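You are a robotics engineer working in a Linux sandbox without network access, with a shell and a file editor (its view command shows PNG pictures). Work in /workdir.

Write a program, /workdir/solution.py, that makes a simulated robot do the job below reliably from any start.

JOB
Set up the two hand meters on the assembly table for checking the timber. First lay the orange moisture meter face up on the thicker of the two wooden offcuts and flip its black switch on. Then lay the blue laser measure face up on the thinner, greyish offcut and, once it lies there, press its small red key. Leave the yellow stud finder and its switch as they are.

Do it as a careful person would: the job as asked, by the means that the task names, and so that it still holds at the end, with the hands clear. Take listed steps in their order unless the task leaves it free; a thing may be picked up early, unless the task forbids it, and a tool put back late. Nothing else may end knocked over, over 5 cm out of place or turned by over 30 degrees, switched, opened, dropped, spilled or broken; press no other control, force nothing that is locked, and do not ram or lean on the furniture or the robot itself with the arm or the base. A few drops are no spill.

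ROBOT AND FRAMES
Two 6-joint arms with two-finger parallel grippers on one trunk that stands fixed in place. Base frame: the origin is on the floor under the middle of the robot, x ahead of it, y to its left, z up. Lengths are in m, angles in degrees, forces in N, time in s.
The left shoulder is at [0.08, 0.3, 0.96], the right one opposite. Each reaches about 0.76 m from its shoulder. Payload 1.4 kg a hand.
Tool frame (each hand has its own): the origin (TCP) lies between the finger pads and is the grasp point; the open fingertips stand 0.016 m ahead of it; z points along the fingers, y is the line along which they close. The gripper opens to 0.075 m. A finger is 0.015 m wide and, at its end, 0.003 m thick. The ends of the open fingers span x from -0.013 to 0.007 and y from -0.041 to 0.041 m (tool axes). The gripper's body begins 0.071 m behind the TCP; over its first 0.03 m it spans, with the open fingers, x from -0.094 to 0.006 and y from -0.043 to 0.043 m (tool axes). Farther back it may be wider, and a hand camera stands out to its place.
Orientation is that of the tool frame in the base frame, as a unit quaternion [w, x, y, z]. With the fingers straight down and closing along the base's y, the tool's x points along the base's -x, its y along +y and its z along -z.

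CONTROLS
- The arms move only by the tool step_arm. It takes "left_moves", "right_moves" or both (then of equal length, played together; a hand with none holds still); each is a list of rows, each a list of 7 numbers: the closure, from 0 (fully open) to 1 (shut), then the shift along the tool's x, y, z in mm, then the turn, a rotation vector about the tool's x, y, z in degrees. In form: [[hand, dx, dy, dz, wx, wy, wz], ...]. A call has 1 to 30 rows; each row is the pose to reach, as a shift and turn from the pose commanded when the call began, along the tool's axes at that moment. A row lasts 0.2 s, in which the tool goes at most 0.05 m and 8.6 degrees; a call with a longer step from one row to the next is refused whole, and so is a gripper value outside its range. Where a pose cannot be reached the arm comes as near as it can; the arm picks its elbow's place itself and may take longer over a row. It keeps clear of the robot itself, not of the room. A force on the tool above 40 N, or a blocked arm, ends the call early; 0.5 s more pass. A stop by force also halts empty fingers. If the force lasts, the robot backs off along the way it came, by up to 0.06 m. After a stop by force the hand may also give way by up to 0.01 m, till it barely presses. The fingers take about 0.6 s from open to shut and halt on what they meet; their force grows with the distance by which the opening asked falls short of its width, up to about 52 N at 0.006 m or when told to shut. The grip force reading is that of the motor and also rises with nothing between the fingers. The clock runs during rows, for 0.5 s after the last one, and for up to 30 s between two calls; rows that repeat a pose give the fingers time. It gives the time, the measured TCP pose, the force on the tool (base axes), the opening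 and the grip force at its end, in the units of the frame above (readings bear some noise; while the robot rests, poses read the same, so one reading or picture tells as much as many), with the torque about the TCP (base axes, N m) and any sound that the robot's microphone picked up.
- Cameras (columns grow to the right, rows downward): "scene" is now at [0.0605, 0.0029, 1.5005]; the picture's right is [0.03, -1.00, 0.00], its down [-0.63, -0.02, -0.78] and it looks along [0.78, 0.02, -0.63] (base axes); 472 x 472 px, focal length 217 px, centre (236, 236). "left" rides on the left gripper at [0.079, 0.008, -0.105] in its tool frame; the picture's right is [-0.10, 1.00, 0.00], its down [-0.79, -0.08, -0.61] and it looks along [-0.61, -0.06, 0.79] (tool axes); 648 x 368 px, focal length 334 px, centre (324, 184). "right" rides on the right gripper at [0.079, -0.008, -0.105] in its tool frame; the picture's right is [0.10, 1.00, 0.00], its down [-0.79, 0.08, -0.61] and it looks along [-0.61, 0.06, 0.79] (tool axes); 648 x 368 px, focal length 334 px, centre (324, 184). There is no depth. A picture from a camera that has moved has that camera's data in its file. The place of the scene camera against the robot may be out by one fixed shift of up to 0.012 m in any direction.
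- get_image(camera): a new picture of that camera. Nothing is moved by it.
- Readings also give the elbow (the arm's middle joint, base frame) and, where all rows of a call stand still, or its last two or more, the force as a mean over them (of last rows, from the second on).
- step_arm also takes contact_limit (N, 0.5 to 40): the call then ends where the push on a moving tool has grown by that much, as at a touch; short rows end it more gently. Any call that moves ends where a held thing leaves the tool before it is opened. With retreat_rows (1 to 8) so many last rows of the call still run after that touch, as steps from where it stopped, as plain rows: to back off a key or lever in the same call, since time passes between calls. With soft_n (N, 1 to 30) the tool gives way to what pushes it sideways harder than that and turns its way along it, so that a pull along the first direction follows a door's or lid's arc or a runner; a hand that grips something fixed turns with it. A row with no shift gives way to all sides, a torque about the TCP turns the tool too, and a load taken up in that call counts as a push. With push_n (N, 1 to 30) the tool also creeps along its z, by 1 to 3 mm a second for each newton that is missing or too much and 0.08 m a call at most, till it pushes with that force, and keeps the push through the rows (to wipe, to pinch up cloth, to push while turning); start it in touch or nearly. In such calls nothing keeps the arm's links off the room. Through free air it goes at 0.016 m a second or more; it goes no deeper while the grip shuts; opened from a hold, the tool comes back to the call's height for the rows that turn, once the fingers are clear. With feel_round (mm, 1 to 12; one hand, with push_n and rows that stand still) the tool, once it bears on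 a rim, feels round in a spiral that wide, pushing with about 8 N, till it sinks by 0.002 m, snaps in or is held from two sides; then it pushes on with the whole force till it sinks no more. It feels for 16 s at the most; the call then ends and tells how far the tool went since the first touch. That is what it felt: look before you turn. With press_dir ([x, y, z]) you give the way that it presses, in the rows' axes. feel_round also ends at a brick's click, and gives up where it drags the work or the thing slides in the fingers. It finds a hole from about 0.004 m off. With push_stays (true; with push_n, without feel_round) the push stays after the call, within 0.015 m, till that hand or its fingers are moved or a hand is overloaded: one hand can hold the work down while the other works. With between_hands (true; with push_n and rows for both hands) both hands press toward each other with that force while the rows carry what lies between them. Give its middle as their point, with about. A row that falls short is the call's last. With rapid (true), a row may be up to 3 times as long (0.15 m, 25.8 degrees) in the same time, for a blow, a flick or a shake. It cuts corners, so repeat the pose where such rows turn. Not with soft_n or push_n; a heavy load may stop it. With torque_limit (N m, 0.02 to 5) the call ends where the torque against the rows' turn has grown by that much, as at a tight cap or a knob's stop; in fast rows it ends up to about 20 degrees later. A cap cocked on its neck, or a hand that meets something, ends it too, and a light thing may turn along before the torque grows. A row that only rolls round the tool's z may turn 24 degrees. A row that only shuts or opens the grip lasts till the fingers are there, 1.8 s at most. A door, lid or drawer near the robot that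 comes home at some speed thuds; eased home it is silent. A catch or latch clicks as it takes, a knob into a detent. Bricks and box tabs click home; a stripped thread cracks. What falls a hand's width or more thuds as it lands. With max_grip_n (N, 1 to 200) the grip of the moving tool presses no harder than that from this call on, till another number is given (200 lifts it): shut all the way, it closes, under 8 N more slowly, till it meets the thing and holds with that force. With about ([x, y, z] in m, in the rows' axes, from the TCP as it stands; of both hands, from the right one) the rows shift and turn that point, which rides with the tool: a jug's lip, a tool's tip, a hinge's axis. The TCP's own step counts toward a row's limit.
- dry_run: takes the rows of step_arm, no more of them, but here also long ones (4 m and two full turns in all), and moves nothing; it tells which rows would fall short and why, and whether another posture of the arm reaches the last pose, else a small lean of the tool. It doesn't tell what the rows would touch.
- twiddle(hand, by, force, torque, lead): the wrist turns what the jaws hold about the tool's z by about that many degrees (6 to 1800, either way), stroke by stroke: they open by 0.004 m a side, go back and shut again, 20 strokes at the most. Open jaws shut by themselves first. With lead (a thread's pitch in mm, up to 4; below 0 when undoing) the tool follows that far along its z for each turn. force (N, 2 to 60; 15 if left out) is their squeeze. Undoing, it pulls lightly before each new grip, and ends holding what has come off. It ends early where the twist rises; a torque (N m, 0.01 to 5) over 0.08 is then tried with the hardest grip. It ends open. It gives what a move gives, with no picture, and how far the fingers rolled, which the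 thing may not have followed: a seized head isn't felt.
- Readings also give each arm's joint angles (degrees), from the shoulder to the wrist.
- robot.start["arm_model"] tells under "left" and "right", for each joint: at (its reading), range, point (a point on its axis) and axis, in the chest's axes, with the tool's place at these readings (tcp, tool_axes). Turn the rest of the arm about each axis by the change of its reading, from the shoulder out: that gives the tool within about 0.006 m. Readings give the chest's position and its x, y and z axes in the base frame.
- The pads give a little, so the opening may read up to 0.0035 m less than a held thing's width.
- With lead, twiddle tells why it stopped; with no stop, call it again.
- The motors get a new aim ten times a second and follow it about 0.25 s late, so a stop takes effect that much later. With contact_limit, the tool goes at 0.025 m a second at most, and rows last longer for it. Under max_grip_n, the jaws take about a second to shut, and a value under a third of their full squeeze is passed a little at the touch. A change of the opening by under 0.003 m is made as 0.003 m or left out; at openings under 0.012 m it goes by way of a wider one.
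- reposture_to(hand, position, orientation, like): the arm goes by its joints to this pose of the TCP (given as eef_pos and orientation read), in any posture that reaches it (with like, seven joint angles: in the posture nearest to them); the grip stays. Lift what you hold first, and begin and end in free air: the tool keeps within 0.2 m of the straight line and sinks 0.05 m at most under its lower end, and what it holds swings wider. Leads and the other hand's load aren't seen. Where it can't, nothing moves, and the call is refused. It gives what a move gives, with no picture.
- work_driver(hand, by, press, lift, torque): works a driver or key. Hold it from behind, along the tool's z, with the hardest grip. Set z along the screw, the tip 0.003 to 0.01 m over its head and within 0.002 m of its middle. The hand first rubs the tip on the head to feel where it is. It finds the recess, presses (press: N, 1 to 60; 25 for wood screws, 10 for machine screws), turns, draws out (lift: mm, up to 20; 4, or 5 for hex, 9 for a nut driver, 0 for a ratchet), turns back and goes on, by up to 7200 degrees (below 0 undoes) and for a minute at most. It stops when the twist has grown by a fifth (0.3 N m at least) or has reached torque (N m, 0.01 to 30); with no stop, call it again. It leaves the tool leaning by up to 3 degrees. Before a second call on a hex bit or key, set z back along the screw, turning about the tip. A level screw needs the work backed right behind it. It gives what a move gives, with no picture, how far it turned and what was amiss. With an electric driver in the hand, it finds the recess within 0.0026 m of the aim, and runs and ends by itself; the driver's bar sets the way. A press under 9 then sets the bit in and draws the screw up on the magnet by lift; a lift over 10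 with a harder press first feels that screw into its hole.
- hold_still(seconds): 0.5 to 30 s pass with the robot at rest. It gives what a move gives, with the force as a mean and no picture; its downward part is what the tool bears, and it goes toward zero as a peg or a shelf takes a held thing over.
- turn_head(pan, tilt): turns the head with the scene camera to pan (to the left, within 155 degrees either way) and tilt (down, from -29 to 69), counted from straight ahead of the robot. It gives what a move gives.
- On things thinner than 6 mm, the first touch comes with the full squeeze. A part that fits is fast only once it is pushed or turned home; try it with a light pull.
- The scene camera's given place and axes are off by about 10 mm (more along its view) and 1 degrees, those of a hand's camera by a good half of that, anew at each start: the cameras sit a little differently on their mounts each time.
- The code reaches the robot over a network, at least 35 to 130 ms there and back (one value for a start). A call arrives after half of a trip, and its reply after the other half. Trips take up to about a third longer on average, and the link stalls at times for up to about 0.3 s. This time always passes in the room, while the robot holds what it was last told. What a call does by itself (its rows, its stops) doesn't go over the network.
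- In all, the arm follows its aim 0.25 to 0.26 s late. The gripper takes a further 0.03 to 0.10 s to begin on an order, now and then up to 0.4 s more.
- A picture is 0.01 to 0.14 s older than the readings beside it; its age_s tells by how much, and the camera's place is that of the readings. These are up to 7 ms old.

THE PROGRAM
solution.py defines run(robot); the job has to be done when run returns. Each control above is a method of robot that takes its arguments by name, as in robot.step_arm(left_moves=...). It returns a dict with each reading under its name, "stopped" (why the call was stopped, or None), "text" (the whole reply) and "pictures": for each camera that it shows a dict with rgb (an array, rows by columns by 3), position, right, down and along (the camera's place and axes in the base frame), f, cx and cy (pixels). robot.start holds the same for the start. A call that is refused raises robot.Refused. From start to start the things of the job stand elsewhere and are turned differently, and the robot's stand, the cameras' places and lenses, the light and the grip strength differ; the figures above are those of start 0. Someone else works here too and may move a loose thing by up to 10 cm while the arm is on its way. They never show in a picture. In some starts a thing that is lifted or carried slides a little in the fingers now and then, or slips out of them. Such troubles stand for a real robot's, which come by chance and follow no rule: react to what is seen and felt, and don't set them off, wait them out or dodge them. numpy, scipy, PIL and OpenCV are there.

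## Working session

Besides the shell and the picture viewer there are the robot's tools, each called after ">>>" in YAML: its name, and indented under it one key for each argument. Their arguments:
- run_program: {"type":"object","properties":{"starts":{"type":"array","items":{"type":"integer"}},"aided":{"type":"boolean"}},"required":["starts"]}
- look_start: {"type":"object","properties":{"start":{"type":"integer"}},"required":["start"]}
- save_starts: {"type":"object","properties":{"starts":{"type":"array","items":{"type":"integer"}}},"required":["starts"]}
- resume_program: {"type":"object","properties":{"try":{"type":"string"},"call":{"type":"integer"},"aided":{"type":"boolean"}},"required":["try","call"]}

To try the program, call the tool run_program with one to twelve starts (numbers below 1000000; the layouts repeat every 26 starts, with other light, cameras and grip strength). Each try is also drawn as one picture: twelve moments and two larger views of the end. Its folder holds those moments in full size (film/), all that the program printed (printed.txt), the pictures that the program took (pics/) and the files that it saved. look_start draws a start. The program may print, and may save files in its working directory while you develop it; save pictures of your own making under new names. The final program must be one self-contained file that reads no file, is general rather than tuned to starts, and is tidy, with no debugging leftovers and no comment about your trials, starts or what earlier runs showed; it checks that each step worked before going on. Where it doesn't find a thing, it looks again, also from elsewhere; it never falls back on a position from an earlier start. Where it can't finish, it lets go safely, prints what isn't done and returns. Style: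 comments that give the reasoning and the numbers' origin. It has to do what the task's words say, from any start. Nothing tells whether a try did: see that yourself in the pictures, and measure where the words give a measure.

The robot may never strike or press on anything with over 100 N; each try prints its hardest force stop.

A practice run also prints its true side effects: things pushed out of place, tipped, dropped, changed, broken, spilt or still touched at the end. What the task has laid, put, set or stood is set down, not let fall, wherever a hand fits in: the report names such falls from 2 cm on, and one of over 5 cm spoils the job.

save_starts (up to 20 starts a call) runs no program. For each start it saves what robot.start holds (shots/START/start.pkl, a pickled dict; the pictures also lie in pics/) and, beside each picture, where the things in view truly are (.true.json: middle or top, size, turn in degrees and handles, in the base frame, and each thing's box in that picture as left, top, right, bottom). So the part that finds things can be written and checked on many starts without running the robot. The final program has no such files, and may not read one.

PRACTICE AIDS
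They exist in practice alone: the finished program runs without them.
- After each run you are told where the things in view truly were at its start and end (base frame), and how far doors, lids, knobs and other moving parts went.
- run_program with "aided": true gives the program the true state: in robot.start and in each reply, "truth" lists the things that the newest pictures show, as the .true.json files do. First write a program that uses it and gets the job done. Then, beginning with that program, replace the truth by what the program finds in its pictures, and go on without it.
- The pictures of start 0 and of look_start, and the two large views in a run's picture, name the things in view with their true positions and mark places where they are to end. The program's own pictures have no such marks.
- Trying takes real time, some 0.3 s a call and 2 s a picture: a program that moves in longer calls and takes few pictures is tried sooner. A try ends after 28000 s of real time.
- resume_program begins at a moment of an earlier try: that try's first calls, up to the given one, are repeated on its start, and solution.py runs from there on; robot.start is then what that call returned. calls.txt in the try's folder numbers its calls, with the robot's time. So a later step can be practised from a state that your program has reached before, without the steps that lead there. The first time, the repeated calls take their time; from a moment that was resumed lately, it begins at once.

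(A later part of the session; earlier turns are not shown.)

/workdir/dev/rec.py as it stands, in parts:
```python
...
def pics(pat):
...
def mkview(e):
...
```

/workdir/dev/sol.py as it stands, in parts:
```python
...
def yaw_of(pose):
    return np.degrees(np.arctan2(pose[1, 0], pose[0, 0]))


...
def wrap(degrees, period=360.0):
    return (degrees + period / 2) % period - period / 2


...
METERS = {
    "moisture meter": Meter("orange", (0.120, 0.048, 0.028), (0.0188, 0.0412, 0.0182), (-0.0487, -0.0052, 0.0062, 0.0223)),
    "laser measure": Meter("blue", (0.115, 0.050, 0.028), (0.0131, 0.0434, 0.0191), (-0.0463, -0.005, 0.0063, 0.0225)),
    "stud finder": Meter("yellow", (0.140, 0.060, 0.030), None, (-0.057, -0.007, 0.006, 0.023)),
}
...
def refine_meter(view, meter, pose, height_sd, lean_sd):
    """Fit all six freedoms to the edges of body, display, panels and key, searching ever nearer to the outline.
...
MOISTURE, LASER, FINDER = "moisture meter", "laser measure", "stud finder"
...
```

```bash
cd /workdir/dev && sed -n 330,610p p1.py
```

```text
        pieces = []
        for index, (points, inner) in enumerate(parts):
            points, normals = outline(view, local, points)
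            if len(points):
                found, good, seen = find_edges(view, inner, view.pixels(apply(local, points)), normals,
                                               reach if index == 0 else min(reach, 8))
                pieces.append((points, normals, found, good, seen))
        if not pieces:
            return pose, 0.0, 0.0
        points, normals, found, good, seen = (np.concatenate(column) for column in zip(*pieces))

        def misses(six):
            return ((view.pixels(apply(local @ nudge(six), points)) - found) * normals).sum(1)

        def cost(six):
            miss = misses(six)[good] / max(reach / 4, 0.8)
            moved = pose @ nudge(six)
            return np.r_[0.5 * np.sign(miss) * np.sqrt(np.log1p(miss ** 2)),
                         (apply(moved, meter.middle)[2] - height) / height_sd,
                         moved[:2, :3] @ upright / np.radians(lean_sd), six[:3] / 0.03, six[3:] / 0.3]

        six = least_squares(cost, np.zeros(6), x_scale=[0.001] * 3 + [0.01] * 3, method="lm", max_nfev=150).x
        pose = pose @ nudge(six)
    agree = good & (np.abs(misses(six)) < 1.5)
    return pose, agree.sum() / max(seen.sum(), 1), seen.mean()


def find_meter(view, meter, height, height_sd, near, spread, attitude=np.eye(4)):
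    """Pose of the meter, resting in this attitude at about this height within `spread` of `near`, or None."""
    layers = meter_layers(view, meter)
    mask = cv2.morphologyEx(((view.maps[meter.colour] > 0.5) & (view.free > 0)).astype(np.uint8),
                            cv2.MORPH_CLOSE, np.ones((3, 3), np.uint8))
    _, _, stats, middles = cv2.connectedComponentsWithStats(mask)
    seeds = []
    for area, middle in zip(stats[1:, 4], middles[1:]):
        spot = view.on_level(middle, height + 0.6 * meter.size[2])
        span = view.f * meter.size[1] / np.linalg.norm(spot - view.pose[:3, 3])
        if area > 0.25 * span ** 2 and (np.abs(spot[:2] - near[:2]) < spread).all():
            seeds.append((area, spot))
    seeds = sorted(seeds, key=lambda seed: -seed[0])[:3]
    if not seeds:
        return None

    def score(states):
        return meter_score(view, meter, layers, flat_poses(states) @ attitude) / seeds[0][0] \
            - 0.01 * ((states[:, 2] - height) / height_sd) ** 2

    shifts = (-0.024, -0.012, 0, 0.012, 0.024)
    tries = []
    for yaw in range(0, 360, 20):
        states = np.array([[spot[0] + dx, spot[1] + dy, height, yaw]
                           for _, spot in seeds for dx in shifts for dy in shifts])
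        scores = score(states)
        tries.append((scores.max(), states[scores.argmax()]))
    tries.sort(key=lambda entry: -entry[0])
    starts = [tries[0][1], next(s for _, s in tries if abs(wrap(s[3] - tries[0][1][3], 180)) > 30)]
    state, _ = max((climb(score, start + [0, 0, 0, half], [0.008, 0.008, height_sd / 2, 8], rounds=10)
                    for start in starts for half in (0, 180)), key=lambda entry: entry[1])
    return flat(*state) @ attitude


def survey_meter(view, meter, expected):
    """The meter as seen whole from a hand, in whatever way it lies; None if it is not clearly seen."""
    layers, height = meter_layers(view, meter), expected[2, 3]

    def fit(start, lean_sd):
        pose, agreement, seen = refine_meter(view, meter, start, 0.012, lean_sd)
        return meter_score(view, meter, layers, pose[None])[0], agreement * (seen > 0.3), pose

    starts = [expected, find_meter(view, meter, height, 0.012, expected[:3, 3], 0.13)]
    fits = [max((fit(start, 3) for start in starts if start is not None), key=lambda entry: entry[0])]
    if fits[0][1] < 0.7:
        starts = [find_meter(view, meter, height, 0.012, expected[:3, 3], 0.13, meter.rolled(roll))
                  for roll in (-90, -60, -30, 30, 60, 90, 180)]
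        fits += [fit(start, 12) for start in starts + [fits[0][2]] if start is not None]
    _, agreement, pose = max(fits, key=lambda entry: entry[0] * (0.5 + entry[1]))
    return pose if agreement > 0.45 else None


def track_meter(view, meter, expected):
    """The meter as seen from close by; None if it is not about where it was.

    From this low, glare can whiten its whole face, so a fair fit at the old place is enough unless a
    clearly better one is found elsewhere.
    """
    pose, agreement, seen = refine_meter(view, meter, expected, 0.005, 1.2)
    if agreement < 0.7 and expected[2, 2] > 0.99:
        rival = find_meter(view, meter, expected[2, 3], 0.005, expected[:3, 3], 0.13)
        if rival is not None:
            if abs(wrap(yaw_of(rival) - yaw_of(expected))) > 90:
                rival = rival @ flat(0, 0, 0, 180)
            rival, rival_agreement, _ = refine_meter(view, meter, rival, 0.005, 1.2)
            if rival_agreement > agreement + 0.15:
                pose, agreement = rival, rival_agreement
    return pose if agreement > 0.33 and seen > 0.3 and abs(wrap(yaw_of(pose) - yaw_of(expected))) < 15 else None


def lever_lean(view, pose):
    """Lean of the moisture meter's lever whose outline best follows the picture's dark-to-light edges.

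    Only a view from 20 degrees or more off the meter's axis tells it; end-on the outline hardly changes.
    """
    slopes, local = slopes_of(view.logs.mean(2)), inv(view.pose) @ pose
    shifts = lattice(*[np.arange(-3, 3.1, 0.5)] * 2, [0])[:, None, :2]
    leans, scores = np.arange(-LEVER_THROW, LEVER_THROW + 1), []
    for lean in leans:
        points, normals = outline(view, local, lever_points(lean), 1.5)
        rise = (sample(slopes, view.pixels(apply(local, points)) + shifts) * normals).sum(2)
        scores.append((np.tanh(rise / 0.2).mean(1) - 0.004 * (shifts[:, 0] ** 2).sum(1)).max())
    return leans[np.argmax(scores)]


def digit_contrast(view, meter, pose):
    """How much darker than their surroundings the thin marks on the display are (log brightness)."""
    low, high = meter.display[0] + 0.003, meter.display[-1] - 0.003
    grid = np.stack(np.meshgrid(np.arange(low[0], high[0], 0.0005), np.arange(low[1], high[1], 0.0005), meter.size[2]), -1)
    shade = sample(view.logs.mean(2), view.project(apply(pose, grid[:, :, 0])))
    return np.percentile(cv2.morphologyEx(shade, cv2.MORPH_BLACKHAT, np.ones((9, 9), np.uint8)), 90)


OPEN_GAP = 0.075
FINGER_RIMS = [np.array(rim) / 1000 for rim in (
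    [(-20.5, 0, -6.5), (-12.4, 0, 3.6), (-3, 0, 13), (5, 0, 13.3), (7, 2.5, 14), (7, 5.2, 0), (7, 7.5, -13),
     (7, 9.8, -19.5), (7, 12.5, -25)],)]
FINGER_HULL = np.array([(7, 0, 14), (7, 3, 14), (-3, 0, 14), (-3, 3, 14), (-21, 0, -6), (-70, 0, -66), (7, 0, -70),
                        (7, 13, -25), (7, 32, -52), (7, 32, -70)]) / 1000
FINGERTIP = np.array([0.007, 0.0, 0.014])
PALM = np.array([(x, y, z) for x in (-0.094, 0.008) for y in (-0.07, 0.07) for z in (-0.066, -0.09)])


def finger(points, side, gap):
    return (points + (0, gap / 2, 0)) * (1, side, 1)


def fit_mount(view, nominal):
    """Camera pose in the tool frame from the open fingers' outline."""
    slopes = slopes_of(cv2.GaussianBlur(view.logs.mean(2), (0, 0), 1.0))
    points, normals = [], []
    for side in (-1, 1):
        rim = finger(FINGER_RIMS[0], side, OPEN_GAP)
        pixels = view.pixels(apply(inv(nominal), rim))
        for a, b, pa, pb in zip(rim, rim[1:], pixels, pixels[1:]):
            normal = np.array([pb[1] - pa[1], pa[0] - pb[0]]) / np.linalg.norm(pb - pa)
            normal *= np.sign(normal @ (pa - pixels.mean(0)))
            points += [a + (b - a) * t for t in (0.1, 0.3, 0.5, 0.7, 0.9)]
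            normals += [normal] * 5
    points, normals = apply(inv(nominal), points), np.array(normals)

    def score(states):
        turned = points + np.cross(states[:, None, 3:], points)
        rise = (sample(slopes, view.pixels(turned + states[:, None, :3])) * normals).sum(2)
        return np.tanh(rise / 0.15).mean(1) - 0.002 * ((states / ([0.004, 0.004, 0.008] + [0.008] * 3)) ** 2).sum(1)

    across, depth = np.arange(-0.016, 0.0161, 0.0008), np.arange(-0.026, 0.0261, 0.002)
    grid = np.stack(np.meshgrid(across, across, depth, 0, 0, 0), -1).reshape(-1, 6)
    start = grid[np.concatenate([score(chunk) for chunk in np.array_split(grid, 8)]).argmax()]
    state, _ = climb(score, start, [0.0004, 0.0004, 0.001, 0.002, 0.002, 0.004], rounds=12, count=140)
    return nominal @ inv(nudge(state))


OFFCUT_HALF = np.array([0.110, 0.0445])


class Offcut:
    def __init__(self, height, tone):
        self.height, self.tone = height, np.array(tone)
        self.hull = rounded_box((*2 * OFFCUT_HALF, height), 0.0, UP * height / 2)


OFFCUTS = {"thick offcut": Offcut(0.038, (0.10, -0.01, -0.02)), "thin offcut": Offcut(0.020, (0.21, -0.04, -0.12))}
TO_TONE = np.array([[1 / 3, 1, 0], [1 / 3, -1, 1], [1 / 3, 0, -1]], np.float32)
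RIM = np.array([(x, side, 0, side) for x in np.linspace(-0.88, 0.88, 9) for side in (-1, 1)]
               + [(side, y, side, 0) for y in np.linspace(-0.75, 0.75, 5) for side in (-1, 1)])


def offcut_score(view, offcut, states, inset):
    rim, outward = RIM[:, :2] * OFFCUT_HALF, RIM[:, 2:]
    points = np.vstack([rim - inset * outward, rim + inset * outward, 0.6 * rim[::3]])
    points = np.c_[points, np.full(len(points), offcut.height)]
    local = inv(view.pose) @ flat_poses(states)
    pixels = view.pixels(points @ local[:, :3, :3].transpose(0, 2, 1) + local[:, None, :3, 3])
    tone, seen = sample(view.tone, pixels) @ TO_TONE, sample(view.free, pixels) > 0.99
    n = len(rim)
    inner = np.r_[:n, 2 * n:len(points)]
    weight = seen[:, inner] * np.exp(-0.5 * (((tone[:, inner] - offcut.tone) / (0.15, 0.03, 0.04)) ** 2).sum(2)) + 1e-9
    own = (tone[:, inner] * weight[..., None]).sum(1) / weight.sum(1, keepdims=True)
    apart = (((tone - own[:, None]) / (0.07, 0.025, 0.03)) ** 2).sum(2)
    unlike = apart / (1 + apart)
    both = seen[:, :n] & seen[:, n:2 * n]
    edge = (both * (unlike[:, n:2 * n] - unlike[:, :n])).sum(1) / np.maximum(both.sum(1), 0.4 * n)
    patchy = (seen[:, inner] * unlike[:, inner]).sum(1) / np.maximum(seen[:, inner].sum(1), 1)
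    off_tone = (((own - offcut.tone) / (0.12, 0.03, 0.035)) ** 2).sum(1)
    return edge - 0.4 * patchy - 0.5 * off_tone / (3 + off_tone)


def find_offcut(view, offcut):
    """Pose of the offcut anywhere in the work area, and how well it fits."""
    spots = lattice(*[np.arange(c - s, c + s, 0.009) for c, s in zip(WORK_MIDDLE, WORK_SPREAD - 0.05)], [TABLE_Z])
    tries = []
    for yaw in range(0, 180, 6):
        states = np.c_[spots, np.full(len(spots), yaw)]
        scores = offcut_score(view, offcut, states, 0.010)
        tries += [(scores[k], states[k]) for k in np.argsort(-scores)[:2]]
    tries.sort(key=lambda entry: -entry[0])

    def score(states):
        return offcut_score(view, offcut, states, 0.005) - 0.02 * ((states[:, 2] - TABLE_Z) / 0.008) ** 2

    state, quality = max((climb(score, start, [0.005, 0.005, 0.004, 2.5]) for _, start in tries[:5]),
                         key=lambda entry: entry[1])
    return shifted(flat(*state), view.along_ray(state[:3], TABLE_Z)), quality


CELL = 0.003


def portrait(view, offcut, pose, border=3):
    """Fine detail of the picture, resampled on the plane of the offcut's top, and where it is valid."""
    xs, ys = (CELL * np.arange(-n, n + 1) for n in np.round(OFFCUT_HALF / CELL) + border)
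    pixels = view.project(apply(pose, np.stack(np.meshgrid(xs, ys, offcut.height), -1)[:, :, 0]))
    seen = (sample(view.free, pixels) > 0.99).astype(np.float32)
    tone = sample(view.tone, pixels) @ TO_TONE / np.float32([0.06, 0.03, 0.03]) * seen[..., None]
    around = cv2.GaussianBlur(tone, (0, 0), 3) / (cv2.GaussianBlur(seen, (0, 0), 3)[..., None] + 1e-4)
    return np.tanh(tone - around) * seen[..., None], seen


def follow_offcut(view, offcut, pose, detail, known):
    """Where the offcut's portrait matches best, up to 0.12 m from this pose, and how well (correlation)."""
    reach, options = 40, []
    for yaw in (0, -5, 5, -10, 10, -16, 16):
        turned = pose @ flat(0, 0, 0, yaw)
        area, seen = portrait(view, offcut, turned, 3 + reach)
        common, own, found = (cv2.matchTemplate(image, template, cv2.TM_CCORR) for image, template in (
            (area, detail), (seen, (detail ** 2).sum(2)), ((area ** 2).sum(2), known)))
        match = common / (np.sqrt((own * found).clip(0)) + 0.1 * (detail ** 2).sum() + 1e-6)
        row, column = np.unravel_index(match.argmax(), match.shape)
        moved = turned @ frame(pos=(CELL * (column - reach), CELL * (row - reach), 0))
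        options.append((match.max() - 0.003 * abs(yaw), moved, match.max()))
        if yaw == 0:
            options.append((match[reach, reach] + 0.12, pose, match[reach, reach]))
    return max(options, key=lambda option: option[0])[1:]


def rim_strength(view, offcut, states):
    """For each pose of the offcut: how clearly the weaker of its two long edges shows."""
    local = inv(view.pose) @ flat_poses(states)
    weakest = np.inf
    for side in (-1, 1):
        edge = np.linspace((-1, side, 1), (1, side, 1), 56) * (*OFFCUT_HALF, offcut.height)
        points = edge @ local[:, :3, :3].transpose(0, 2, 1) + local[:, None, :3, 3]
        pixels = view.pixels(points)
        way = np.gradient(pixels, axis=1)
        length = np.linalg.norm(way, axis=2, keepdims=True) + 1e-9
        across = 2.5 * way[..., ::-1] * (1, -1) / length
        seen = np.minimum(sample(view.free, pixels + across), sample(view.free, pixels - across)) > 0.99
        weight = length * (seen & (points[..., 2] > 0.02))[..., None]
        step = (sample(view.tone, pixels + across) - sample(view.tone, pixels - across)) @ TO_TONE / (0.05, 0.02, 0.02)
        step /= np.sqrt(1 + (step ** 2).sum(2, keepdims=True))
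        weakest = np.minimum(weakest, np.linalg.norm((weight * step).sum(1), axis=1) / (weight.sum((1, 2)) + 25))
    return weakest


def check_offcut(view, offcut, pose):
    offsets = lattice(np.arange(-0.024, 0.0241, 0.0012), np.arange(-0.006, 0.0061, 0.002), np.arange(-6, 6.1))
    states = np.c_[pose[:3, 3] + offsets[:, :1] * pose[:3, 1] + offsets[:, 1:2] * UP, yaw_of(pose) + offsets[:, 2]]
    strengths = rim_strength(view, offcut, states)
    return offsets[strengths.argmax(), 0] * pose[:3, 1], strengths.max()


def find_detector(view, near):
    """Pose of the white smoke detector if it lies within 0.25 m of this point, else None."""
    brightness, warm, yellow = np.moveaxis(view.tone @ TO_TONE, 2, 0)
    white = (expit((-warm - yellow - 0.17) / 0.03) * expit((brightness + 0.1) / 0.05) * view.free).astype(np.float32)
    disc = lattice(*[np.linspace(-0.06, 0.06, 9)] * 2, [0.03])
    disc = disc[np.hypot(disc[:, 0], disc[:, 1]) < 0.062]
    spots = lattice(np.arange(-0.15, 0.151, 0.01), np.arange(-0.25, 0.251, 0.01), [0]) + (near[0], near[1], TABLE_Z)
    shares = sample(white, view.project(spots[:, None] + disc)).mean(1)
    return frame(pos=spots[shares.argmax()]) if shares.max() > 0.5 else None
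```

```bash
cd /workdir/dev && cat p2.py p3.py
```

```text
# ---------------------------------------------------------------- kinematics

HANDS = {"left": 1, "right": -1}
UPPER_ARM, FOREARM, FOREARM_BEND = 0.264, np.hypot(0.245, 0.06), np.arctan2(0.06, 0.245)
SHOULDER_OUT, WRIST_LINK, WRIST_TO_TCP = 0.02, 0.074, np.array([0.044, 0.0, 0.1663])
FULL_STRETCH = 0.505
WRIST_RANGE = np.radians([83, 83, 113])
PLAY = np.radians([0.21, 0.75, 0.54, 0.5, 0.34, 0.32])
STIFFNESS = np.array([80.0, 80.0, 80.0, 10.0, 10.0, 10.0])


def shoulder(hand):
    return np.array([0.06, 0.3 * HANDS[hand], 0.96])


def tool(position, heading, tilt):
    """Tool pose with level jaws, the fingers leaning from straight down toward the heading."""
    return frame(turn("z", heading) @ turn("y", 180 - tilt), position)


def joints(hand, poses):
    """Joint angles (rad) for tool poses, and the distance from shoulder to wrist that they need."""
    wrist = poses[..., :3, 3] - poses[..., :3, :3] @ WRIST_TO_TCP - shoulder(hand)
    swing = np.arctan2(wrist[..., 1], wrist[..., 0])
    c, s = np.cos(swing), np.sin(swing)
    x, z = (np.stack([c * v[..., 0] + s * v[..., 1], c * v[..., 1] - s * v[..., 0], v[..., 2]], -1)
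            for v in (poses[..., :3, 0], poses[..., :3, 2]))
    side, out = np.arcsin(z[..., 1].clip(-1, 1)), np.arctan2(z[..., 0], -z[..., 2])
    unrolled = np.stack([-np.cos(out), 0 * out, -np.sin(out)], -1)
    roll = np.arctan2((x * np.cross(z, unrolled)).sum(-1), (x * unrolled).sum(-1))
    ahead = np.hypot(wrist[..., 0], wrist[..., 1]) - SHOULDER_OUT - WRIST_LINK * np.sin(out)
    above = wrist[..., 2] + WRIST_LINK * np.cos(out)
    stretch = np.hypot(ahead, above)
    lean = np.arctan2(ahead, above) - np.arccos(
        ((UPPER_ARM ** 2 + stretch ** 2 - FOREARM ** 2) / (2 * UPPER_ARM * stretch)).clip(-1, 1))
    elbow = FOREARM_BEND + np.arccos(
        ((stretch ** 2 - UPPER_ARM ** 2 - FOREARM ** 2) / (2 * UPPER_ARM * FOREARM)).clip(-1, 1))
    return np.stack([swing, lean, elbow, np.pi - out - lean - elbow, side, roll], -1), stretch


def tool_at(hand, angles):
    swing, lean, elbow, pitch, side, roll = angles
    fore, out = lean + elbow - FOREARM_BEND, np.pi - lean - elbow - pitch
    wrist = np.array([SHOULDER_OUT + UPPER_ARM * np.sin(lean) + FOREARM * np.sin(fore) + WRIST_LINK * np.sin(out), 0,
                      UPPER_ARM * np.cos(lean) + FOREARM * np.cos(fore) - WRIST_LINK * np.cos(out)])
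    z = np.array([np.cos(side) * np.sin(out), np.sin(side), -np.cos(side) * np.cos(out)])
    x = np.array([-np.cos(out), 0, -np.sin(out)])
    x = np.cos(roll) * x + np.sin(roll) * np.cross(z, x)
    axes = np.c_[x, np.cross(z, x), z]
    return flat(*shoulder(hand), np.degrees(swing)) @ frame(axes, wrist + axes @ WRIST_TO_TCP)


def strain(hand, poses):
    """0 for an easy pose, 1 near the end of the reach or of a wrist joint, then steep, and infinite beyond."""
    angles, stretch = joints(hand, poses)
    spare = np.minimum((FULL_STRETCH - stretch) / 0.015, (WRIST_RANGE - np.abs(angles[..., 3:])).min(-1) / 0.1)
    return np.where((spare > -0.5) & (stretch > 0.2), (1 - spare).clip(0) ** 2 + 25 * (-spare).clip(0), np.inf)


def difference(a, b):
    """Shift and rotation vector that lead from pose a to pose b, in a's axes."""
    step = inv(a) @ b
    return np.r_[step[:3, 3], Rotation.from_matrix(step[:3, :3]).as_rotvec()]


def line(a, b, step=0.03, degrees=5.5):
    """Evenly spaced poses after a, up to b."""
    six = difference(a, b)
    count = int(max(1, np.ceil(np.linalg.norm(six[:3]) / step), np.ceil(np.degrees(np.linalg.norm(six[3:])) / degrees)))
    return [a @ nudge(six * k / count) for k in range(1, count + 1)]


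# ---------------------------------------------------------------- planning

MOISTURE, LASER, FINDER = "moisture meter", "laser measure", "stud finder"
THICK, THIN, DETECTOR = "thick offcut", "thin offcut", "smoke detector"
BASES = {MOISTURE: THICK, LASER: THIN}
GRIP_HEIGHT = 0.019  # the fingertips reach up to 0.0157 m below the TCP, so they stay 0.003 m off the support
APPROACH = 0.07      # straight last stretch to a grip; from its start the hand camera sees the whole meter
HEADROOM = 0.02      # a carried meter stays this far above what it crosses: enough for the arm's sag, yet a short fall

# Points on the hand in the tool frame: one finger (y from its pad), then the gripper's body and the camera.
FINGER_POINTS = np.array([(x, y, z) for z, back, thick in ((14, -3, 3), (4, -12, 4.5), (-8, -22, 6.5), (-25, -36, 13),
                                                           (-45, -52, 27))
                          for x in np.linspace(back, 7, 3) for y in (0, thick)]) / 1000
HAND_POINTS = np.vstack([lattice([-0.094, -0.044, 0.006], np.linspace(-0.06, 0.06, 7), [-0.071]),
                         lattice([0.066, 0.092], [-0.022, 0, 0.022], [-0.124, -0.098]),
                         lattice([0.035, 0.055], [-0.015, 0.015], [-0.11])])
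TABLE = (frame(pos=(0.93, 0, TABLE_Z - 0.1)), np.array([0.52, 2.0, 0.1]))


def finger_points(gap):
    return np.vstack([finger(FINGER_POINTS, side, gap) for side in (-1, 1)])


def boxes_of(name, pose):
    """The thing as boxes: (pose of the middle, half size)."""
    if name in OFFCUTS:
        parts = [OFFCUTS[name].hull]
    elif name == DETECTOR:
        parts = [lattice([-0.065, 0.065], [-0.065, 0.065], [0, 0.047])]
    else:
        parts = [METERS[name].hull, METERS[name].knob]
    return [(pose @ frame(pos=(p.max(0) + p.min(0)) / 2), np.ptp(p, axis=0) / 2) for p in parts]


def obstacles(world, without=None):
    return [box for name, pose in world.items() if name != without for box in boxes_of(name, pose)]


def clearance(poses, points, boxes):
    """Least distance (up to 0.05 m) of the points, carried by each of the poses, from the boxes."""
    least = np.full(poses.shape[:-2], 0.05)
    for pose, half in boxes:
        local = inv(pose) @ poses
        beyond = np.abs(points @ np.swapaxes(local[..., :3, :3], -1, -2) + local[..., None, :3, 3]) - half
        least = np.minimum(least, (np.linalg.norm(beyond.clip(0), axis=-1) + beyond.max(-1).clip(max=0)).min(-1))
    return least


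def hand_clearance(poses, gap, boxes):
    """Room round the hand. The fingertips may come as near to the table as they like, short of touching it."""
    fingers = finger_points(gap)
    room = np.minimum(clearance(poses, fingers, boxes), clearance(poses, HAND_POINTS, boxes + [TABLE]))
    return np.where(clearance(poses, fingers, [TABLE]) > 0, room, room.clip(max=0))


def crowding(room):
    """Cost of having less than 0.01 m of room, about twice the error of the arm's aim."""
    return np.where(room > 0.001, ((0.010 - room).clip(0) / 0.004) ** 2, np.inf)


def raised(poses, rise):
    """Tool poses lifted, and drawn back a little so that the arm needs no more reach."""
    ahead = np.cross(poses[..., :3, 1], UP)
    return shifted(poses, np.asarray(rise)[..., None] * (UP - 0.35 * ahead))


def body_points(name):
    length, width, height = METERS[name].size
    return lattice(np.linspace(-length, length, 9) / 2, [-width / 2, 0, width / 2], [0.001, height - 0.001])


Grips = namedtuple("Grips", "held picks costs width")


def make_grips(alongs, height, width, attitude=np.eye(4)):
    """Tool poses in the frame of a meter that lies in this attitude, with costs that favour a plain grip.

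    The jaws may close up to 17 degrees askew of the meter, which then turns square to them, and may lean by 15.
    Both widen what the short arms can reach. `held` is each grip once shut, `picks` its skewed forms.
    """
    choices = np.array([(heading, along, tilt, lean) for heading in (0, 180) for along in alongs
                        for tilt in range(10, 53, 6) for lean in (-15, -8, 0, 8, 15)])
    held = np.array([frame(turn("x", lean), (along, 0, height + 0.0005 * abs(lean))) @ tool((0, 0, 0), heading, tilt)
                     for heading, along, tilt, lean in choices])
    pads, skews = held[:, :3, 3] - 0.015 * held[:, :3, 2], np.array([0, -9, 9, -17, 17])
    picks = np.array([shifted(flat(0, 0, 0, skew) @ shifted(held, -pads), pads) for skew in skews])
    costs = (((choices[:, 1:] - (0, 30, 0)) / (0.02, 18, 5.5)) ** 2).sum(1) + (skews[:, None] / 8) ** 2
    return Grips(inv(attitude) @ held, inv(attitude) @ picks, costs, width)


def flat_grips(name):
    return make_grips(np.arange(-0.03, 0.031, 0.01), GRIP_HEIGHT, METERS[name].size[1])


def reach_costs(arm, poses, grips, rise):
    """Matrix (pose, grip): what it takes to hold the meter there and to lift it off."""
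    tools = poses[:, None] @ grips
    return np.maximum(arm.strain(tools), arm.strain(raised(tools, rise)))


PINCH_RADIUS = 0.021  # from the hinge, on a lever 0.026 m long: the fingertips stay clear of the meter's face
PINCH_TILTS = np.arange(12, 64, 3)  # any flatter and the hand camera would meet the offcut


def pinch(heading, tilt, lean):
    """Tool pose in the meter's frame that holds the lever at this lean."""
    return tool(LEVER_PIVOT + turn("y", lean) @ (PINCH_RADIUS * UP), heading, tilt)


def offcut_goals(world, name, arms):
    """Places for the meter on its offcut, with costs that favour the middle, no overhang and a switch in reach."""
    base = BASES[name]
    states = lattice(np.arange(-0.05, 0.051, 0.0125), [0], np.arange(0, 360, 10.0))
    local = flat_poses(np.c_[states[:, :2], np.full(len(states), OFFCUTS[base].height), states[:, 2]])
    extent = np.abs(body_points(name) @ np.swapaxes(local[:, :3, :3], 1, 2) + local[:, None, :3, 3])[..., :2].max(1)
    costs = (extent + 0.012 - OFFCUT_HALF).clip(0).sum(1) / 0.006 + (states[:, 0] / 0.035) ** 2
    goals = world[base] @ local
    if name == MOISTURE:
        pinches = np.array([[pinch(heading, tilt, 0) for tilt in PINCH_TILTS] for heading in (0, 180)])
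        tilts = np.max([(arm.strain(goals[:, None, None] @ pinches) < 1).sum(2).max(1) for arm in arms], 0)
        costs = costs + np.where(tilts > 2, ((8 - tilts).clip(0) / 1.5) ** 2, np.inf)
    return goals, costs


def table_spots(world, name, front):
    """Free places on the table between the offcuts, well behind `front`, with costs that favour the roomy ones."""
    ys = sorted(world[base][1, 3] for base in OFFCUTS)
    states = lattice(np.arange(front + 0.055, 0.68, 0.025), np.arange(ys[0], ys[1], 0.025), np.arange(0, 360, 15.0))
    spots = flat_poses(np.c_[states[:, :2], np.full(len(states), TABLE_Z), states[:, 2]])
    room = clearance(spots, body_points(name), obstacles(world, name))
    return spots[room > 0.018], ((0.04 - room[room > 0.018]).clip(0) / 0.012) ** 2


def carry_path(world, name, arm, start, end, grip):
    """Tool poses over start and over end, between which the meter just clears what lies in the way, or None."""
    boxes, held = obstacles(world, name), apply(inv(grip), body_points(name))
    lowest = [apply(pose, held)[:, 2].min() for pose in (start, end)]
    for level in max(lowest) + HEADROOM + np.arange(0, 0.07, 0.01):
        up, over = raised(start, level - lowest[0]), raised(end, level - lowest[1])
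        across = np.array([up] + line(up, over, 0.02))
        if not np.isfinite(arm.strain(across)).all():
            break
        if clearance(across, held, boxes).min() > HEADROOM - 0.004 and hand_clearance(across, 0.05, boxes).min() > 0.008:
            return up, over
    return None


def can_deliver(world, name, arm, start, end, grip):
    opening = np.abs(grip[:3, 1]) @ METERS[name].size + 0.014
    room = hand_clearance(np.array([end, backed(end, 0.03)]), opening, obstacles(world, name))
    return room.min() > 0.003 and carry_path(world, name, arm, start, end, grip) is not None


def pick_options(world, name, arm, grips, rise):
    """For every grip the cheapest way to close it on the meter: cost, tool pose in the meter's frame and opening."""
    tools = world[name] @ grips.picks
    costs = grips.costs + arm.strain(backed(tools, APPROACH)) \
        + np.maximum(arm.strain(tools), arm.strain(raised(tools, rise)))
    chosen = costs < 25
    stops = np.array([backed(tools[chosen], share * APPROACH) for share in (0, 0.35, 1)])
    openings = np.array([min(grips.width + 0.028, OPEN_GAP), grips.width + 0.014])
    room = np.zeros((2,) + costs.shape)
    room[:, chosen] = [hand_clearance(stops, opening, obstacles(world)).min(0) for opening in openings]
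    costs = costs + crowding(room.max(0))
    best = costs.argmin(0), np.arange(len(grips.held))
    return costs[best], grips.picks[best], openings[room.argmax(0)[best]]


Route = namedtuple("Route", "cost arm pick opening width grip goal")


def best_route(world, name, movers, grips, goals, goal_costs):
    """Cheapest way for one of the arms to take the meter to one of the goals, or None."""
    pose = world[name]
    turned = wrap(np.degrees(np.arctan2(goals[:, 1, 0], goals[:, 0, 0])) - yaw_of(pose))
    goal_costs = goal_costs + (turned / 90) ** 2 + np.linalg.norm((goals - pose)[:, :2, 3], axis=1) / 0.1
    kept = np.argsort(goal_costs)[:500]
    goals, goal_costs, options = goals[kept], goal_costs[kept], []
    for arm in movers:
        rise = (goals[:, 2, 3] - pose[2, 3]).max(initial=0) + HEADROOM
        costs, picks, openings = pick_options(world, name, arm, grips, rise)
        usable = np.flatnonzero(np.isfinite(costs))
        total = costs[usable] + reach_costs(arm, goals, grips.held[usable], HEADROOM) + goal_costs[:, None]
        for k in np.argsort(total, axis=None)[:600]:
            goal, grip = k // len(usable), usable[k % len(usable)]
            options.append(Route(total.flat[k], arm, picks[grip], openings[grip], grips.width, grips.held[grip], goals[goal]))
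    return next((route for route in sorted(options, key=lambda route: route.cost) if np.isfinite(route.cost)
                 and can_deliver(world, name, route.arm, pose @ route.pick, route.goal @ route.grip, route.grip)), None)


def best_goal(world, name, arm, start, grip, goals, costs):
    """Cheapest of the goals for a meter that is already in the hand, or None."""
    costs = costs + reach_costs(arm, goals, grip[None], HEADROOM)[:, 0] \
        + np.linalg.norm((goals @ grip - start)[:, :2, 3], axis=1) / 0.1
    return next((goals[k] for k in np.argsort(costs)[:100]
                 if np.isfinite(costs[k]) and can_deliver(world, name, arm, start, goals[k] @ grip, grip)), None)


def handy_spots(world, name, front, arms):
    """Table spots, their costs raised by what it takes to go on from there to the offcut."""
    spots, spot_costs = table_spots(world, name, front)
    goals, costs = offcut_goals(world, name, arms)
    grips = flat_grips(name)
    plain, rise = grips.costs[0] < 3, OFFCUTS[BASES[name]].height + HEADROOM
    onward = np.full(len(spots), np.inf)
    for arm in arms:
        lay = grips.costs[0, plain] + (reach_costs(arm, goals, grips.held[plain], HEADROOM) + costs[:, None]).min(0)
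        onward = np.minimum(onward, (reach_costs(arm, spots, grips.held[plain], rise) + lay).min(1))
    return spots, spot_costs + onward


def plan_move(world, name, front, arms, movers):
    """The meter's next move: onto its offcut, or first to a handier spot if no one grip serves both ends well."""
    meter, roll = METERS[name], roll_of(world[name])
    if abs(roll) > 68:
        # On its side it is taken by its face and back, near the display, away from switch and key. Let go at a
        # roll of 45 degrees, well short of the 68 at which it balances, it tips 0.016 m onward onto its back.
        side = np.sign(roll)
        grips = make_grips([0.012, 0.022, 0.032], 0.035, meter.size[2], meter.rolled(90 * side))
        grips.costs[:] += crowding(clearance(grips.held, finger_points(grips.width), boxes_of(name, np.eye(4))[1:]) - 0.002)
        spots, costs = handy_spots(world, name, front, arms)
        return best_route(world, name, movers, grips, spots @ shifted(meter.rolled(45 * side), (0, -0.016 * side, 0)), costs)
    grips, second_pick = flat_grips(name), 8
    direct = best_route(world, name, movers, grips, *offcut_goals(world, name, arms))
    if direct and direct.cost < second_pick + 4:
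        return direct
    spots, costs = handy_spots(world, name, front, arms)
    via = best_route(world, name, movers, grips, spots, costs + second_pick)
    return min(filter(None, (direct, via)), key=lambda route: route.cost, default=None)


def pinch_range(world, arm, heading):
    """Tool tilts at which the hand can hold the lever, at either end of its throw."""
    poses = world[MOISTURE] @ np.array([[pinch(heading, tilt, lean) for tilt in PINCH_TILTS]
                                        for lean in (-LEVER_THROW, LEVER_THROW)])
    boxes = obstacles(world, MOISTURE) + boxes_of(MOISTURE, world[MOISTURE])[:1] + [TABLE]
    return PINCH_TILTS[((arm.strain(poses) < 5) & (clearance(poses, HAND_POINTS, boxes) > 0.008)).all(0)]


def plan_switch(world, movers):
    """The arm, and its heading in the meter's frame, that allow the longest strokes, or None."""
    plan = max(((arm, heading) for arm in movers for heading in (0, 180)), key=lambda plan: len(pinch_range(world, *plan)))
    return plan if len(pinch_range(world, *plan)) > 2 else None


def plan_key(world, movers):
    """The arm, and its pose in the laser measure's frame, that put the shut fingertips on the key, or None."""
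    key, options = apply(world[LASER], KEY_TOP), []
    for arm in movers:
        for aside, tilt, _ in lattice(np.arange(-30, 31, 15), np.arange(22, 62, 4), [0]):
            pose = tool(key, arm.bearing(key) + aside, tilt) @ frame(pos=-FINGERTIP)
            room = clearance(shifted(pose, -0.005 * UP), HAND_POINTS, obstacles(world) + [TABLE])
            cost = arm.strain(pose) + arm.strain(backed(pose, 0.05)) + crowding(room - 0.005) \
                + ((tilt - 25) / 15) ** 2 + (aside / 30) ** 2
            options.append((cost, arm, inv(world[LASER]) @ pose))
    cost, arm, local = min(options, key=lambda option: option[0])
    return (arm, local) if np.isfinite(cost) else None


def look_pose(world, name, arm):
    """Tool pose that shows the whole meter below the fingers, from as steep as the arm allows and not end-on."""
    middle = apply(world[name], METERS[name].middle)
    aside, tilts, _ = lattice(np.arange(-45, 46, 5), np.arange(18, 64, 3), [0]).T
    headings = arm.bearing(middle) + aside
    poses = np.array([tool(middle, *angles) for angles in zip(headings, tilts)]) @ frame(pos=(0.03, 0, -0.15))
    end_on = (28 - np.abs(wrap(headings - yaw_of(world[name]), 180))).clip(0)
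    costs = arm.strain(poses).clip(max=20) + tilts / 30 + (aside / 40) ** 2 + end_on / 8 \
        + crowding(hand_clearance(poses, OPEN_GAP, obstacles(world)) - 0.015).clip(max=20)
    return poses[costs.argmin()]
```

```bash
cd /workdir/dev && cat build.py dbg.py inj_tail.py lg.sh t51.py rec.py; ls /workdir /workdir/runs | tail -50
```

```text
import sys,os
D='/workdir/dev/'
s=''.join(open(D+f).read() for f in('p1.py','p2.py','p3.py','p4.py') if os.path.exists(D+f))
open(D+'sol.py','w').write(s)
if len(sys.argv)>1:
    open('/workdir/solution.py','w').write(s+(open(D+sys.argv[1]).read() if sys.argv[1]!='final' else ''))


# ======== development logging ========
import pickle as _pk, time as _tm, traceback as _tb
np.set_printoptions(precision=1, suppress=True, linewidth=200)
_LOG = open("log.txt", "w"); _REC = []; _TR = {}; _N = [0]; _J = []
_NM = {'moisture meter': MOISTURE, 'laser measure': LASER, 'stud finder': FINDER, 'stud offcut': THICK, 'floor plank offcut': THIN, 'smoke detector': DETECTOR}
def _p(*a): print(*a, file=_LOG, flush=True)
def _tr(n):
    t = _TR.get(n)
    return '' if t is None else 'T[%.3f %.3f %.3f y%.0f t%s]' % (*t['centre'], wrap((t.get('yaw') or 0) + (0 if 'offcut' in n else 90)), t.get('tilt'))
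def _ps(P): return '(%.3f %.3f %.3f y%.0f up %.0f)' % (*P[:3, 3], yaw_of(P), np.degrees(np.arccos(np.clip(P[2, 2], -1, 1))))
class _R:
    def __init__(s, r): s.r = r; s.start = r.start; s.Refused = r.Refused
    def __getattr__(s, k):
        def f(**kw):
            r = getattr(s.r, k)(**kw); _N[0] += 1; st = None
            if k == 'get_image':
                for t in r.get('truth') or []: _TR[_NM.get(t['name'], t['name'])] = t
                j = _J[0]; a = {x.hand: x for x in j.arms}.get(kw['camera'])
                st = dict(world=dict(j.world), shift=j.scene_shift.copy(), who=[x.name for x in _tb.extract_stack()[-7:-1]], arm=a and dict(pose=a.pose(), mount=a.mount, gap=a.gap(), reading=a.reading()))
            _REC.append((_N[0], k, kw, r, st))
            snd = [l.strip() for l in r['text'].split('\n') if 'heard' in l]
            if r.get('stopped') or snd: _p('      !!', _N[0], r.get('stopped'), snd)
            return r
        return f
def _wrap(cls, name, after=None, before=None):
    g = globals()[name] if cls is None else getattr(cls, name)
    def f(*a, **k):
        if before: before(*a, **k)
        r = g(*a, **k)
        if after: after(r, *a, **k)
        return r
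    if cls is None: globals()[name] = f
    else: setattr(cls, name, f)
def _fol(r, s, path, lift=0.0):
    m = s.pose(); d = (m - path[-1])[:3, 3] * 1000
    _p('      #%d %s %s n%d lift %.1f miss' % (_N[0], s.hand[0], _tb.extract_stack()[-3].name + '<' + _tb.extract_stack()[-4].name, len(path), lift), d, 'D %.3f gap %.1f' % (joints(s.hand, s.reading())[1], s.gap() * 1000))
_wrap(Arm, 'follow', _fol)
_wrap(Arm, 'set_opening', lambda r, s, o: _p('      #%d grip %.0f -> %.1f' % (_N[0], o * 1000, s.gap() * 1000)))
_wrap(Job, 'survey', lambda r, s: _p('SURVEY #%d shift' % _N[0], s.scene_shift * 1000, *['\n   %s %s %s' % (n[:5], _ps(P), _tr(n)) for n, P in s.world.items()]))
def _rt(r, *a, **k):
    if r is None: return _p('  plan None')
    _p('  plan cost %.1f' % r.cost, r.arm.hand, 'grip', r.grip[:3, 3] * 1000, 'tilt %.0f lean %.0f' % (np.degrees(np.arcsin(r.grip[0, 2])), np.degrees(np.arcsin(np.clip(r.grip[2, 1], -1, 1)))), 'skew %.0f open %.0f goal' % (np.degrees(np.linalg.norm(difference(r.pick, r.grip)[3:])), r.opening * 1000), _ps(r.goal))
_wrap(None, 'plan_move', _rt)
_wrap(None, 'refine_meter', lambda r, *a, **k: _p('    fit #%d q %.2f seen %.2f' % (_N[0], r[1], r[2]), _ps(r[0])))
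_wrap(None, 'find_offcut', lambda r, *a, **k: _p('    offcut q %.2f' % r[1], _ps(r[0])))
_wrap(None, 'follow_offcut', lambda r, v, o, P, *a, **k: _p('    follow q %.2f' % r[1], (r[0] - P)[:2, 3] * 1000))
_wrap(None, 'check_offcut', lambda r, v, o, P: _p('    CHECK #%d q %.2f' % (_N[0], r[1]), r[0][:2] * 1000, _ps(P), _tr(THICK if o.height > .03 else THIN)))
_wrap(None, 'digit_contrast', lambda r, *a: _p('  DIGITS %.2f' % r))
_wrap(None, 'lever_lean', lambda r, *a, **k: _p('  LEVER', r, _TR.get(MOISTURE, {}).get('now'), _TR.get('moisture meter switch', {}).get('now')))
_wrap(Job, 'look', lambda r, s, a, n, *x, **k: _p('    look', _ps(s.world[n]), _tr(n), 'E', (a.pose() - a.reading())[:3, 3] * 1000, Rotation.from_matrix(a.pose()[:3, :3] @ a.reading()[:3, :3].T).as_rotvec(degrees=True)))
def _si(s, m): Exception.__init__(s, m); _p('SETBACK #%d' % _N[0], m, _tr(MOISTURE), _tr(LASER))
Setback.__init__ = _si
_wrap(Job, '__init__', lambda r, s, *a: _J.append(s))
for _n in ('pick', 'touch_down', 'lay_aside', 'work_lever', 'press_key'): _wrap(Job, _n, None, lambda *a, _n=_n, **k: _p('  >>', _n))
_run = run
def run(robot):
    t = _tm.process_time()
    try: _run(_R(robot))
    finally:
        _p('END cpu %.0f' % (_tm.process_time() - t)); _pk.dump((robot.start, _REC), open('rec.pkl', 'wb'))

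_DONE = set()
_lay = Job.lay_on_offcut
def _inj(self, arm, name, end, grip):
    if name in _DONE: return _lay(self, arm, name, end, grip)
    _DONE.add(name)
    seed = int(abs(self.robot.start['left_ft_force'][0]) * 10 + abs(self.robot.start['right_ft_force'][1]) * 100 + abs(end[0, 3]) * 1e5)
    rng = np.random.default_rng(seed); base = BASES[name]; B = self.world[base]
    kind = KINDS[name][seed % len(KINDS[name])]
    inward = B[:3, 1] * np.sign(B[1, 1]) * (1 if name == MOISTURE else -1)
    near = -B[:3, 0] * np.sign(B[0, 0])
    centre = (B[:3, 3] - (end @ inv(grip))[:3, 3]) * (1, 1, 0)
    _p('INJECT', name, kind)
    if kind == 'belief':
        sh = inward * rng.uniform(.04, .08) + near * rng.uniform(0, .03)
        self.world[base] = shifted(B, sh); e2 = shifted(end, sh)
        arm.go(raised(e2, HEADROOM), step=.02, lift=METER_WEIGHT)
        return _lay(self, arm, name, e2, grip)
    if kind == 'edge': e2 = shifted(end, inward * rng.uniform(.05, .062))
    if kind == 'end': e2 = shifted(end, centre + near * rng.uniform(.118, .13))
    if kind == 'roll':
        M = end @ inv(grip); e2 = None
        for s in (1, -1):
            e3 = shifted(M @ about(METERS[name].middle, turn('x', 62 * s)), inward * .11 + UP * (0.04 - OFFCUTS[base].height)) @ grip
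            if e2 is None or arm.strain(e3) < arm.strain(e2): e2 = e3
        arm.go(shifted(e2, .04 * UP), step=.02, lift=METER_WEIGHT); arm.go(e2, step=.01, lift=METER_WEIGHT)
    else: arm.go(shifted(e2, .012 * UP), step=.02, lift=METER_WEIGHT)
    arm.set_opening(OPEN_GAP); arm.play([arm.aim] * 3)
    raise Setback('injected ' + kind)
Job.lay_on_offcut = _inj
for d in "$@"; do echo "== $d"; grep -E "CHECK|LEVER|DIGITS|SETBACK|!!|END|lay_aside$|touch_down<f" $d/log.txt | cut -c1-130 | sed "s/  */ /g;s/touch_down<f n4 lift -1.2 miss/td/;s/ D 0.*//;s/ None.*//;s/(0\..*//" | tr "\n" ";"; echo; done
from rec import *
import sol
def one(a):
    e,gain=a
    n=min(BASES,key=lambda n:np.linalg.norm(e['world'][n][:3,3]-e['arm']['pose'][:3,3]));X=e['world'][n]
    f=survey_meter if 'come_up' in e['who'][-4:] else track_meter
    out=[]
    for g in gain:
        e2=dict(e,pic=dict(e['pic'],rgb=(e['pic']['rgb']*g).clip(0,255).astype(np.uint8)))
        v=mkview(e2);P=f(v,METERS[n],X);out.append((P,(v.rgb[...,0]>250).mean()))
    return e['run'][-3:],e['n'],n[0],f.__name__[0],out,X
if __name__=='__main__':
    from multiprocessing import Pool
    L=[(e,[1]) for e in pics('025_start228') if e['cam']!='scene']
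    for r in Pool(2).map(one,L): P=r[4][0][0];print(*r[:4],None if P is None else ((P-r[5])[:3,3]*1000).round(),None if P is None else round(wrap(yaw_of(P)-yaw_of(r[5]))))
    L=[e for e in pics('02[34]_*') if e['cam']!='scene' and 'look' in e['who'] and e['arm']['mount'] is not None][::3]
    L=[(e,[1,172/e['pic']['rgb'].mean(),205/e['pic']['rgb'].mean(),55/e['pic']['rgb'].mean()]) for e in L]
    R=Pool(2).map(one,L);print(len(R))
    for k in (1,2,3):
        bad=[]
        for r in R:
            A,B=r[4][0][0],r[4][k][0]
            if A is None: continue
            if B is None: bad.append('%s.%d%s%s:None'%r[:4])
            else:
                d=difference(A,B)
                if np.linalg.norm(d[:3])>.005 or np.linalg.norm(d[3:])>.07: bad.append('%s.%d%s%s:%.0f/%.0f'%(*r[:4],np.linalg.norm(d[:3])*1000,np.degrees(np.linalg.norm(d[3:]))))
        print(k,'clip %.2f'%np.mean([r[4][k][1] for r in R]),len(bad),*bad)
from sol import *
import pickle,glob,sys,time
from tv import objT,draw,sheet
from PIL import Image
np.set_printoptions(precision=3,suppress=True,linewidth=170)
NM={'moisture meter':MOISTURE,'laser measure':LASER,'stud finder':FINDER,'stud offcut':THICK,'floor plank offcut':THIN,'smoke detector':DETECTOR}
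def pics(pat):
    for d in sorted(glob.glob('/workdir/runs/'+pat)):
        try: start,R=pickle.load(open(d+'/rec.pkl','rb'))
        except FileNotFoundError: continue
        tr={}
        for n,k,kw,r,st in R:
            if k=='get_image':
                tr=dict(tr);tr.update({NM.get(t['name'],t['name']):t for t in r.get('truth') or []})
                yield dict(run=d.split('/')[-1],n=n,cam=kw['camera'],pic=r['pictures'][kw['camera']],tr=tr,**st)
def mkview(e):
    if e['cam']=='scene': v=View(e['pic'],shifted(camera_frame(e['pic']),e['shift']))
    else:
        a=e['arm'];M=a['mount']
        if M is None:
            v=View(e['pic'],camera_frame(e['pic']));M=fit_mount(v,inv(a['reading'])@v.pose)
        v=View(e['pic'],a['pose']@M)
        for p in(finger(FINGER_HULL,-1,a['gap']),finger(FINGER_HULL,1,a['gap']),PALM): v.cover(apply(a['pose'],p),3)
    v.classify();return v
def up(im): return np.ascontiguousarray(im[::-1,::-1])
007_start111
007_start112
008_start106
009_start106
010_start103
010_start110
011_start103
012_start103
013_start103
013_start110
014_start103
015_start103
016_start103
017_start103
018_start200
018_start201
019_start200
019_start202
019_start203
020_start204
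020_start205
020_start206
020_start207
021_start204
021_start208
021_start209
021_start210
021_start211
021_start212
022_start204
022_start211
022_start212
023_start213
023_start214
023_start215
023_start216
023_start217
023_start218
023_start219
023_start220
024_start221
024_start222
024_start223
024_start224
024_start225
024_start226
025_start227
025_start228
025_start229
025_start230
```

```bash
cd /workdir/dev && cat > t52.py <<'E'
from rec import *
import sol
def one(e):
    n=MOISTURE;X=e['world'][n]
    f=survey_meter if 'come_up' in e['who'][-4:] else track_meter
    v=mkview(e);P=f(v,METERS[n],X)
    if P is not None: q=refine_meter(v,METERS[n],P,0.005,1.2)[1:]
    else: q=None
    return e['n'],e['cam'],f.__name__,(v.rgb[...,0]>250).mean().round(2),None if P is None else ((P-X)[:3,3]*1000).round(),None if P is None else round(wrap(yaw_of(P)-yaw_of(X))),q
if __name__=='__main__':
    from multiprocessing import Pool
    L=[e for e in pics('025_start228') if e['cam']!='scene']
    for r in Pool(2).map(one,L): print(*r)
E
python3 build.py; python3 t52.py; cat t50.py; python3 t50.py '02[345]_*' | head -40
```

```text
8 left survey_meter 0.57 [-33.   8. -10.] 2 (np.float64(0.6935483870967742), np.float64(0.9538461538461539))
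14 left survey_meter 0.36 [-35.   9.  -7.] 1 (np.float64(0.6614173228346457), np.float64(0.9548872180451128))
16 left track_meter 0.38 [ 1.  4. -5.] 0 (np.float64(0.5148514851485149), np.float64(1.0))
23 left survey_meter 0.47 [-2.  0.  3.] 1 (np.float64(0.6583333333333333), np.float64(1.0))
29 left survey_meter 0.45 [-2. -1.  2.] 1 (np.float64(0.6666666666666666), np.float64(1.0))
35 left survey_meter 0.37 [-4. -1.  3.] 1 (np.float64(0.6942148760330579), np.float64(1.0))
41 left survey_meter 0.4 [-2. -1.  3.] 1 (np.float64(0.711864406779661), np.float64(1.0))
from rec import *
from collections import Counter
import re
C=Counter()
for d in sorted(glob.glob('/workdir/runs/'+sys.argv[1]+'/rec.pkl')):
    st,R=pickle.load(open(d,'rb'));L=open(d.replace('rec.pkl','log.txt')).read()
    for n,k,kw,r,s in R:
        if k!='step_arm': continue
        for l in r['text'].split('\n'):
            if not re.match(r'(left_|right_|chest|head|t:|truth|left joints|right joints|heard)',l) and l.strip():
                C[re.sub(r'[\d.]+','N',l)[:60]]+=1
                if 'reach' in l:
                    m=re.search(r'#%d (.*)'%n,L)
                    print(d.split('/')[-2][:3],d.split('/')[-2][-3:],n,len(list(kw.values())[0]),l.split('can:')[-1][:150].replace(' (1 is at the shoulder)',''),'|',re.sub(' +',' ',m[1])[:60] if m else '')
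print(C)
025 227 16 2  row 1 (row 1: the arm can't take that pose from this posture; short by 0.0 m and 3.0 degrees) | grip 75 -> 74.6
025 227 20 15  row 1 (row 1: joint 4 at its end; short by 0.012 m and 3.0 degrees) | l park<survey n14 lift 0.0 miss [ 82.7 -340.1 84.6] D 0.456 
025 227 25 17  row 9 (row 9: the arm would meet the robot's body; short by 0.017 m and 4.0 degrees) | l travel<come_up n7 lift 0.0 miss [-408.4 -69.8 84.9] D 0.44
Counter({'left hand out of reach, approached as far as the arm can: ro': 3, 'stopped in row N (right hand): the held thing left the tool;': 1})
```

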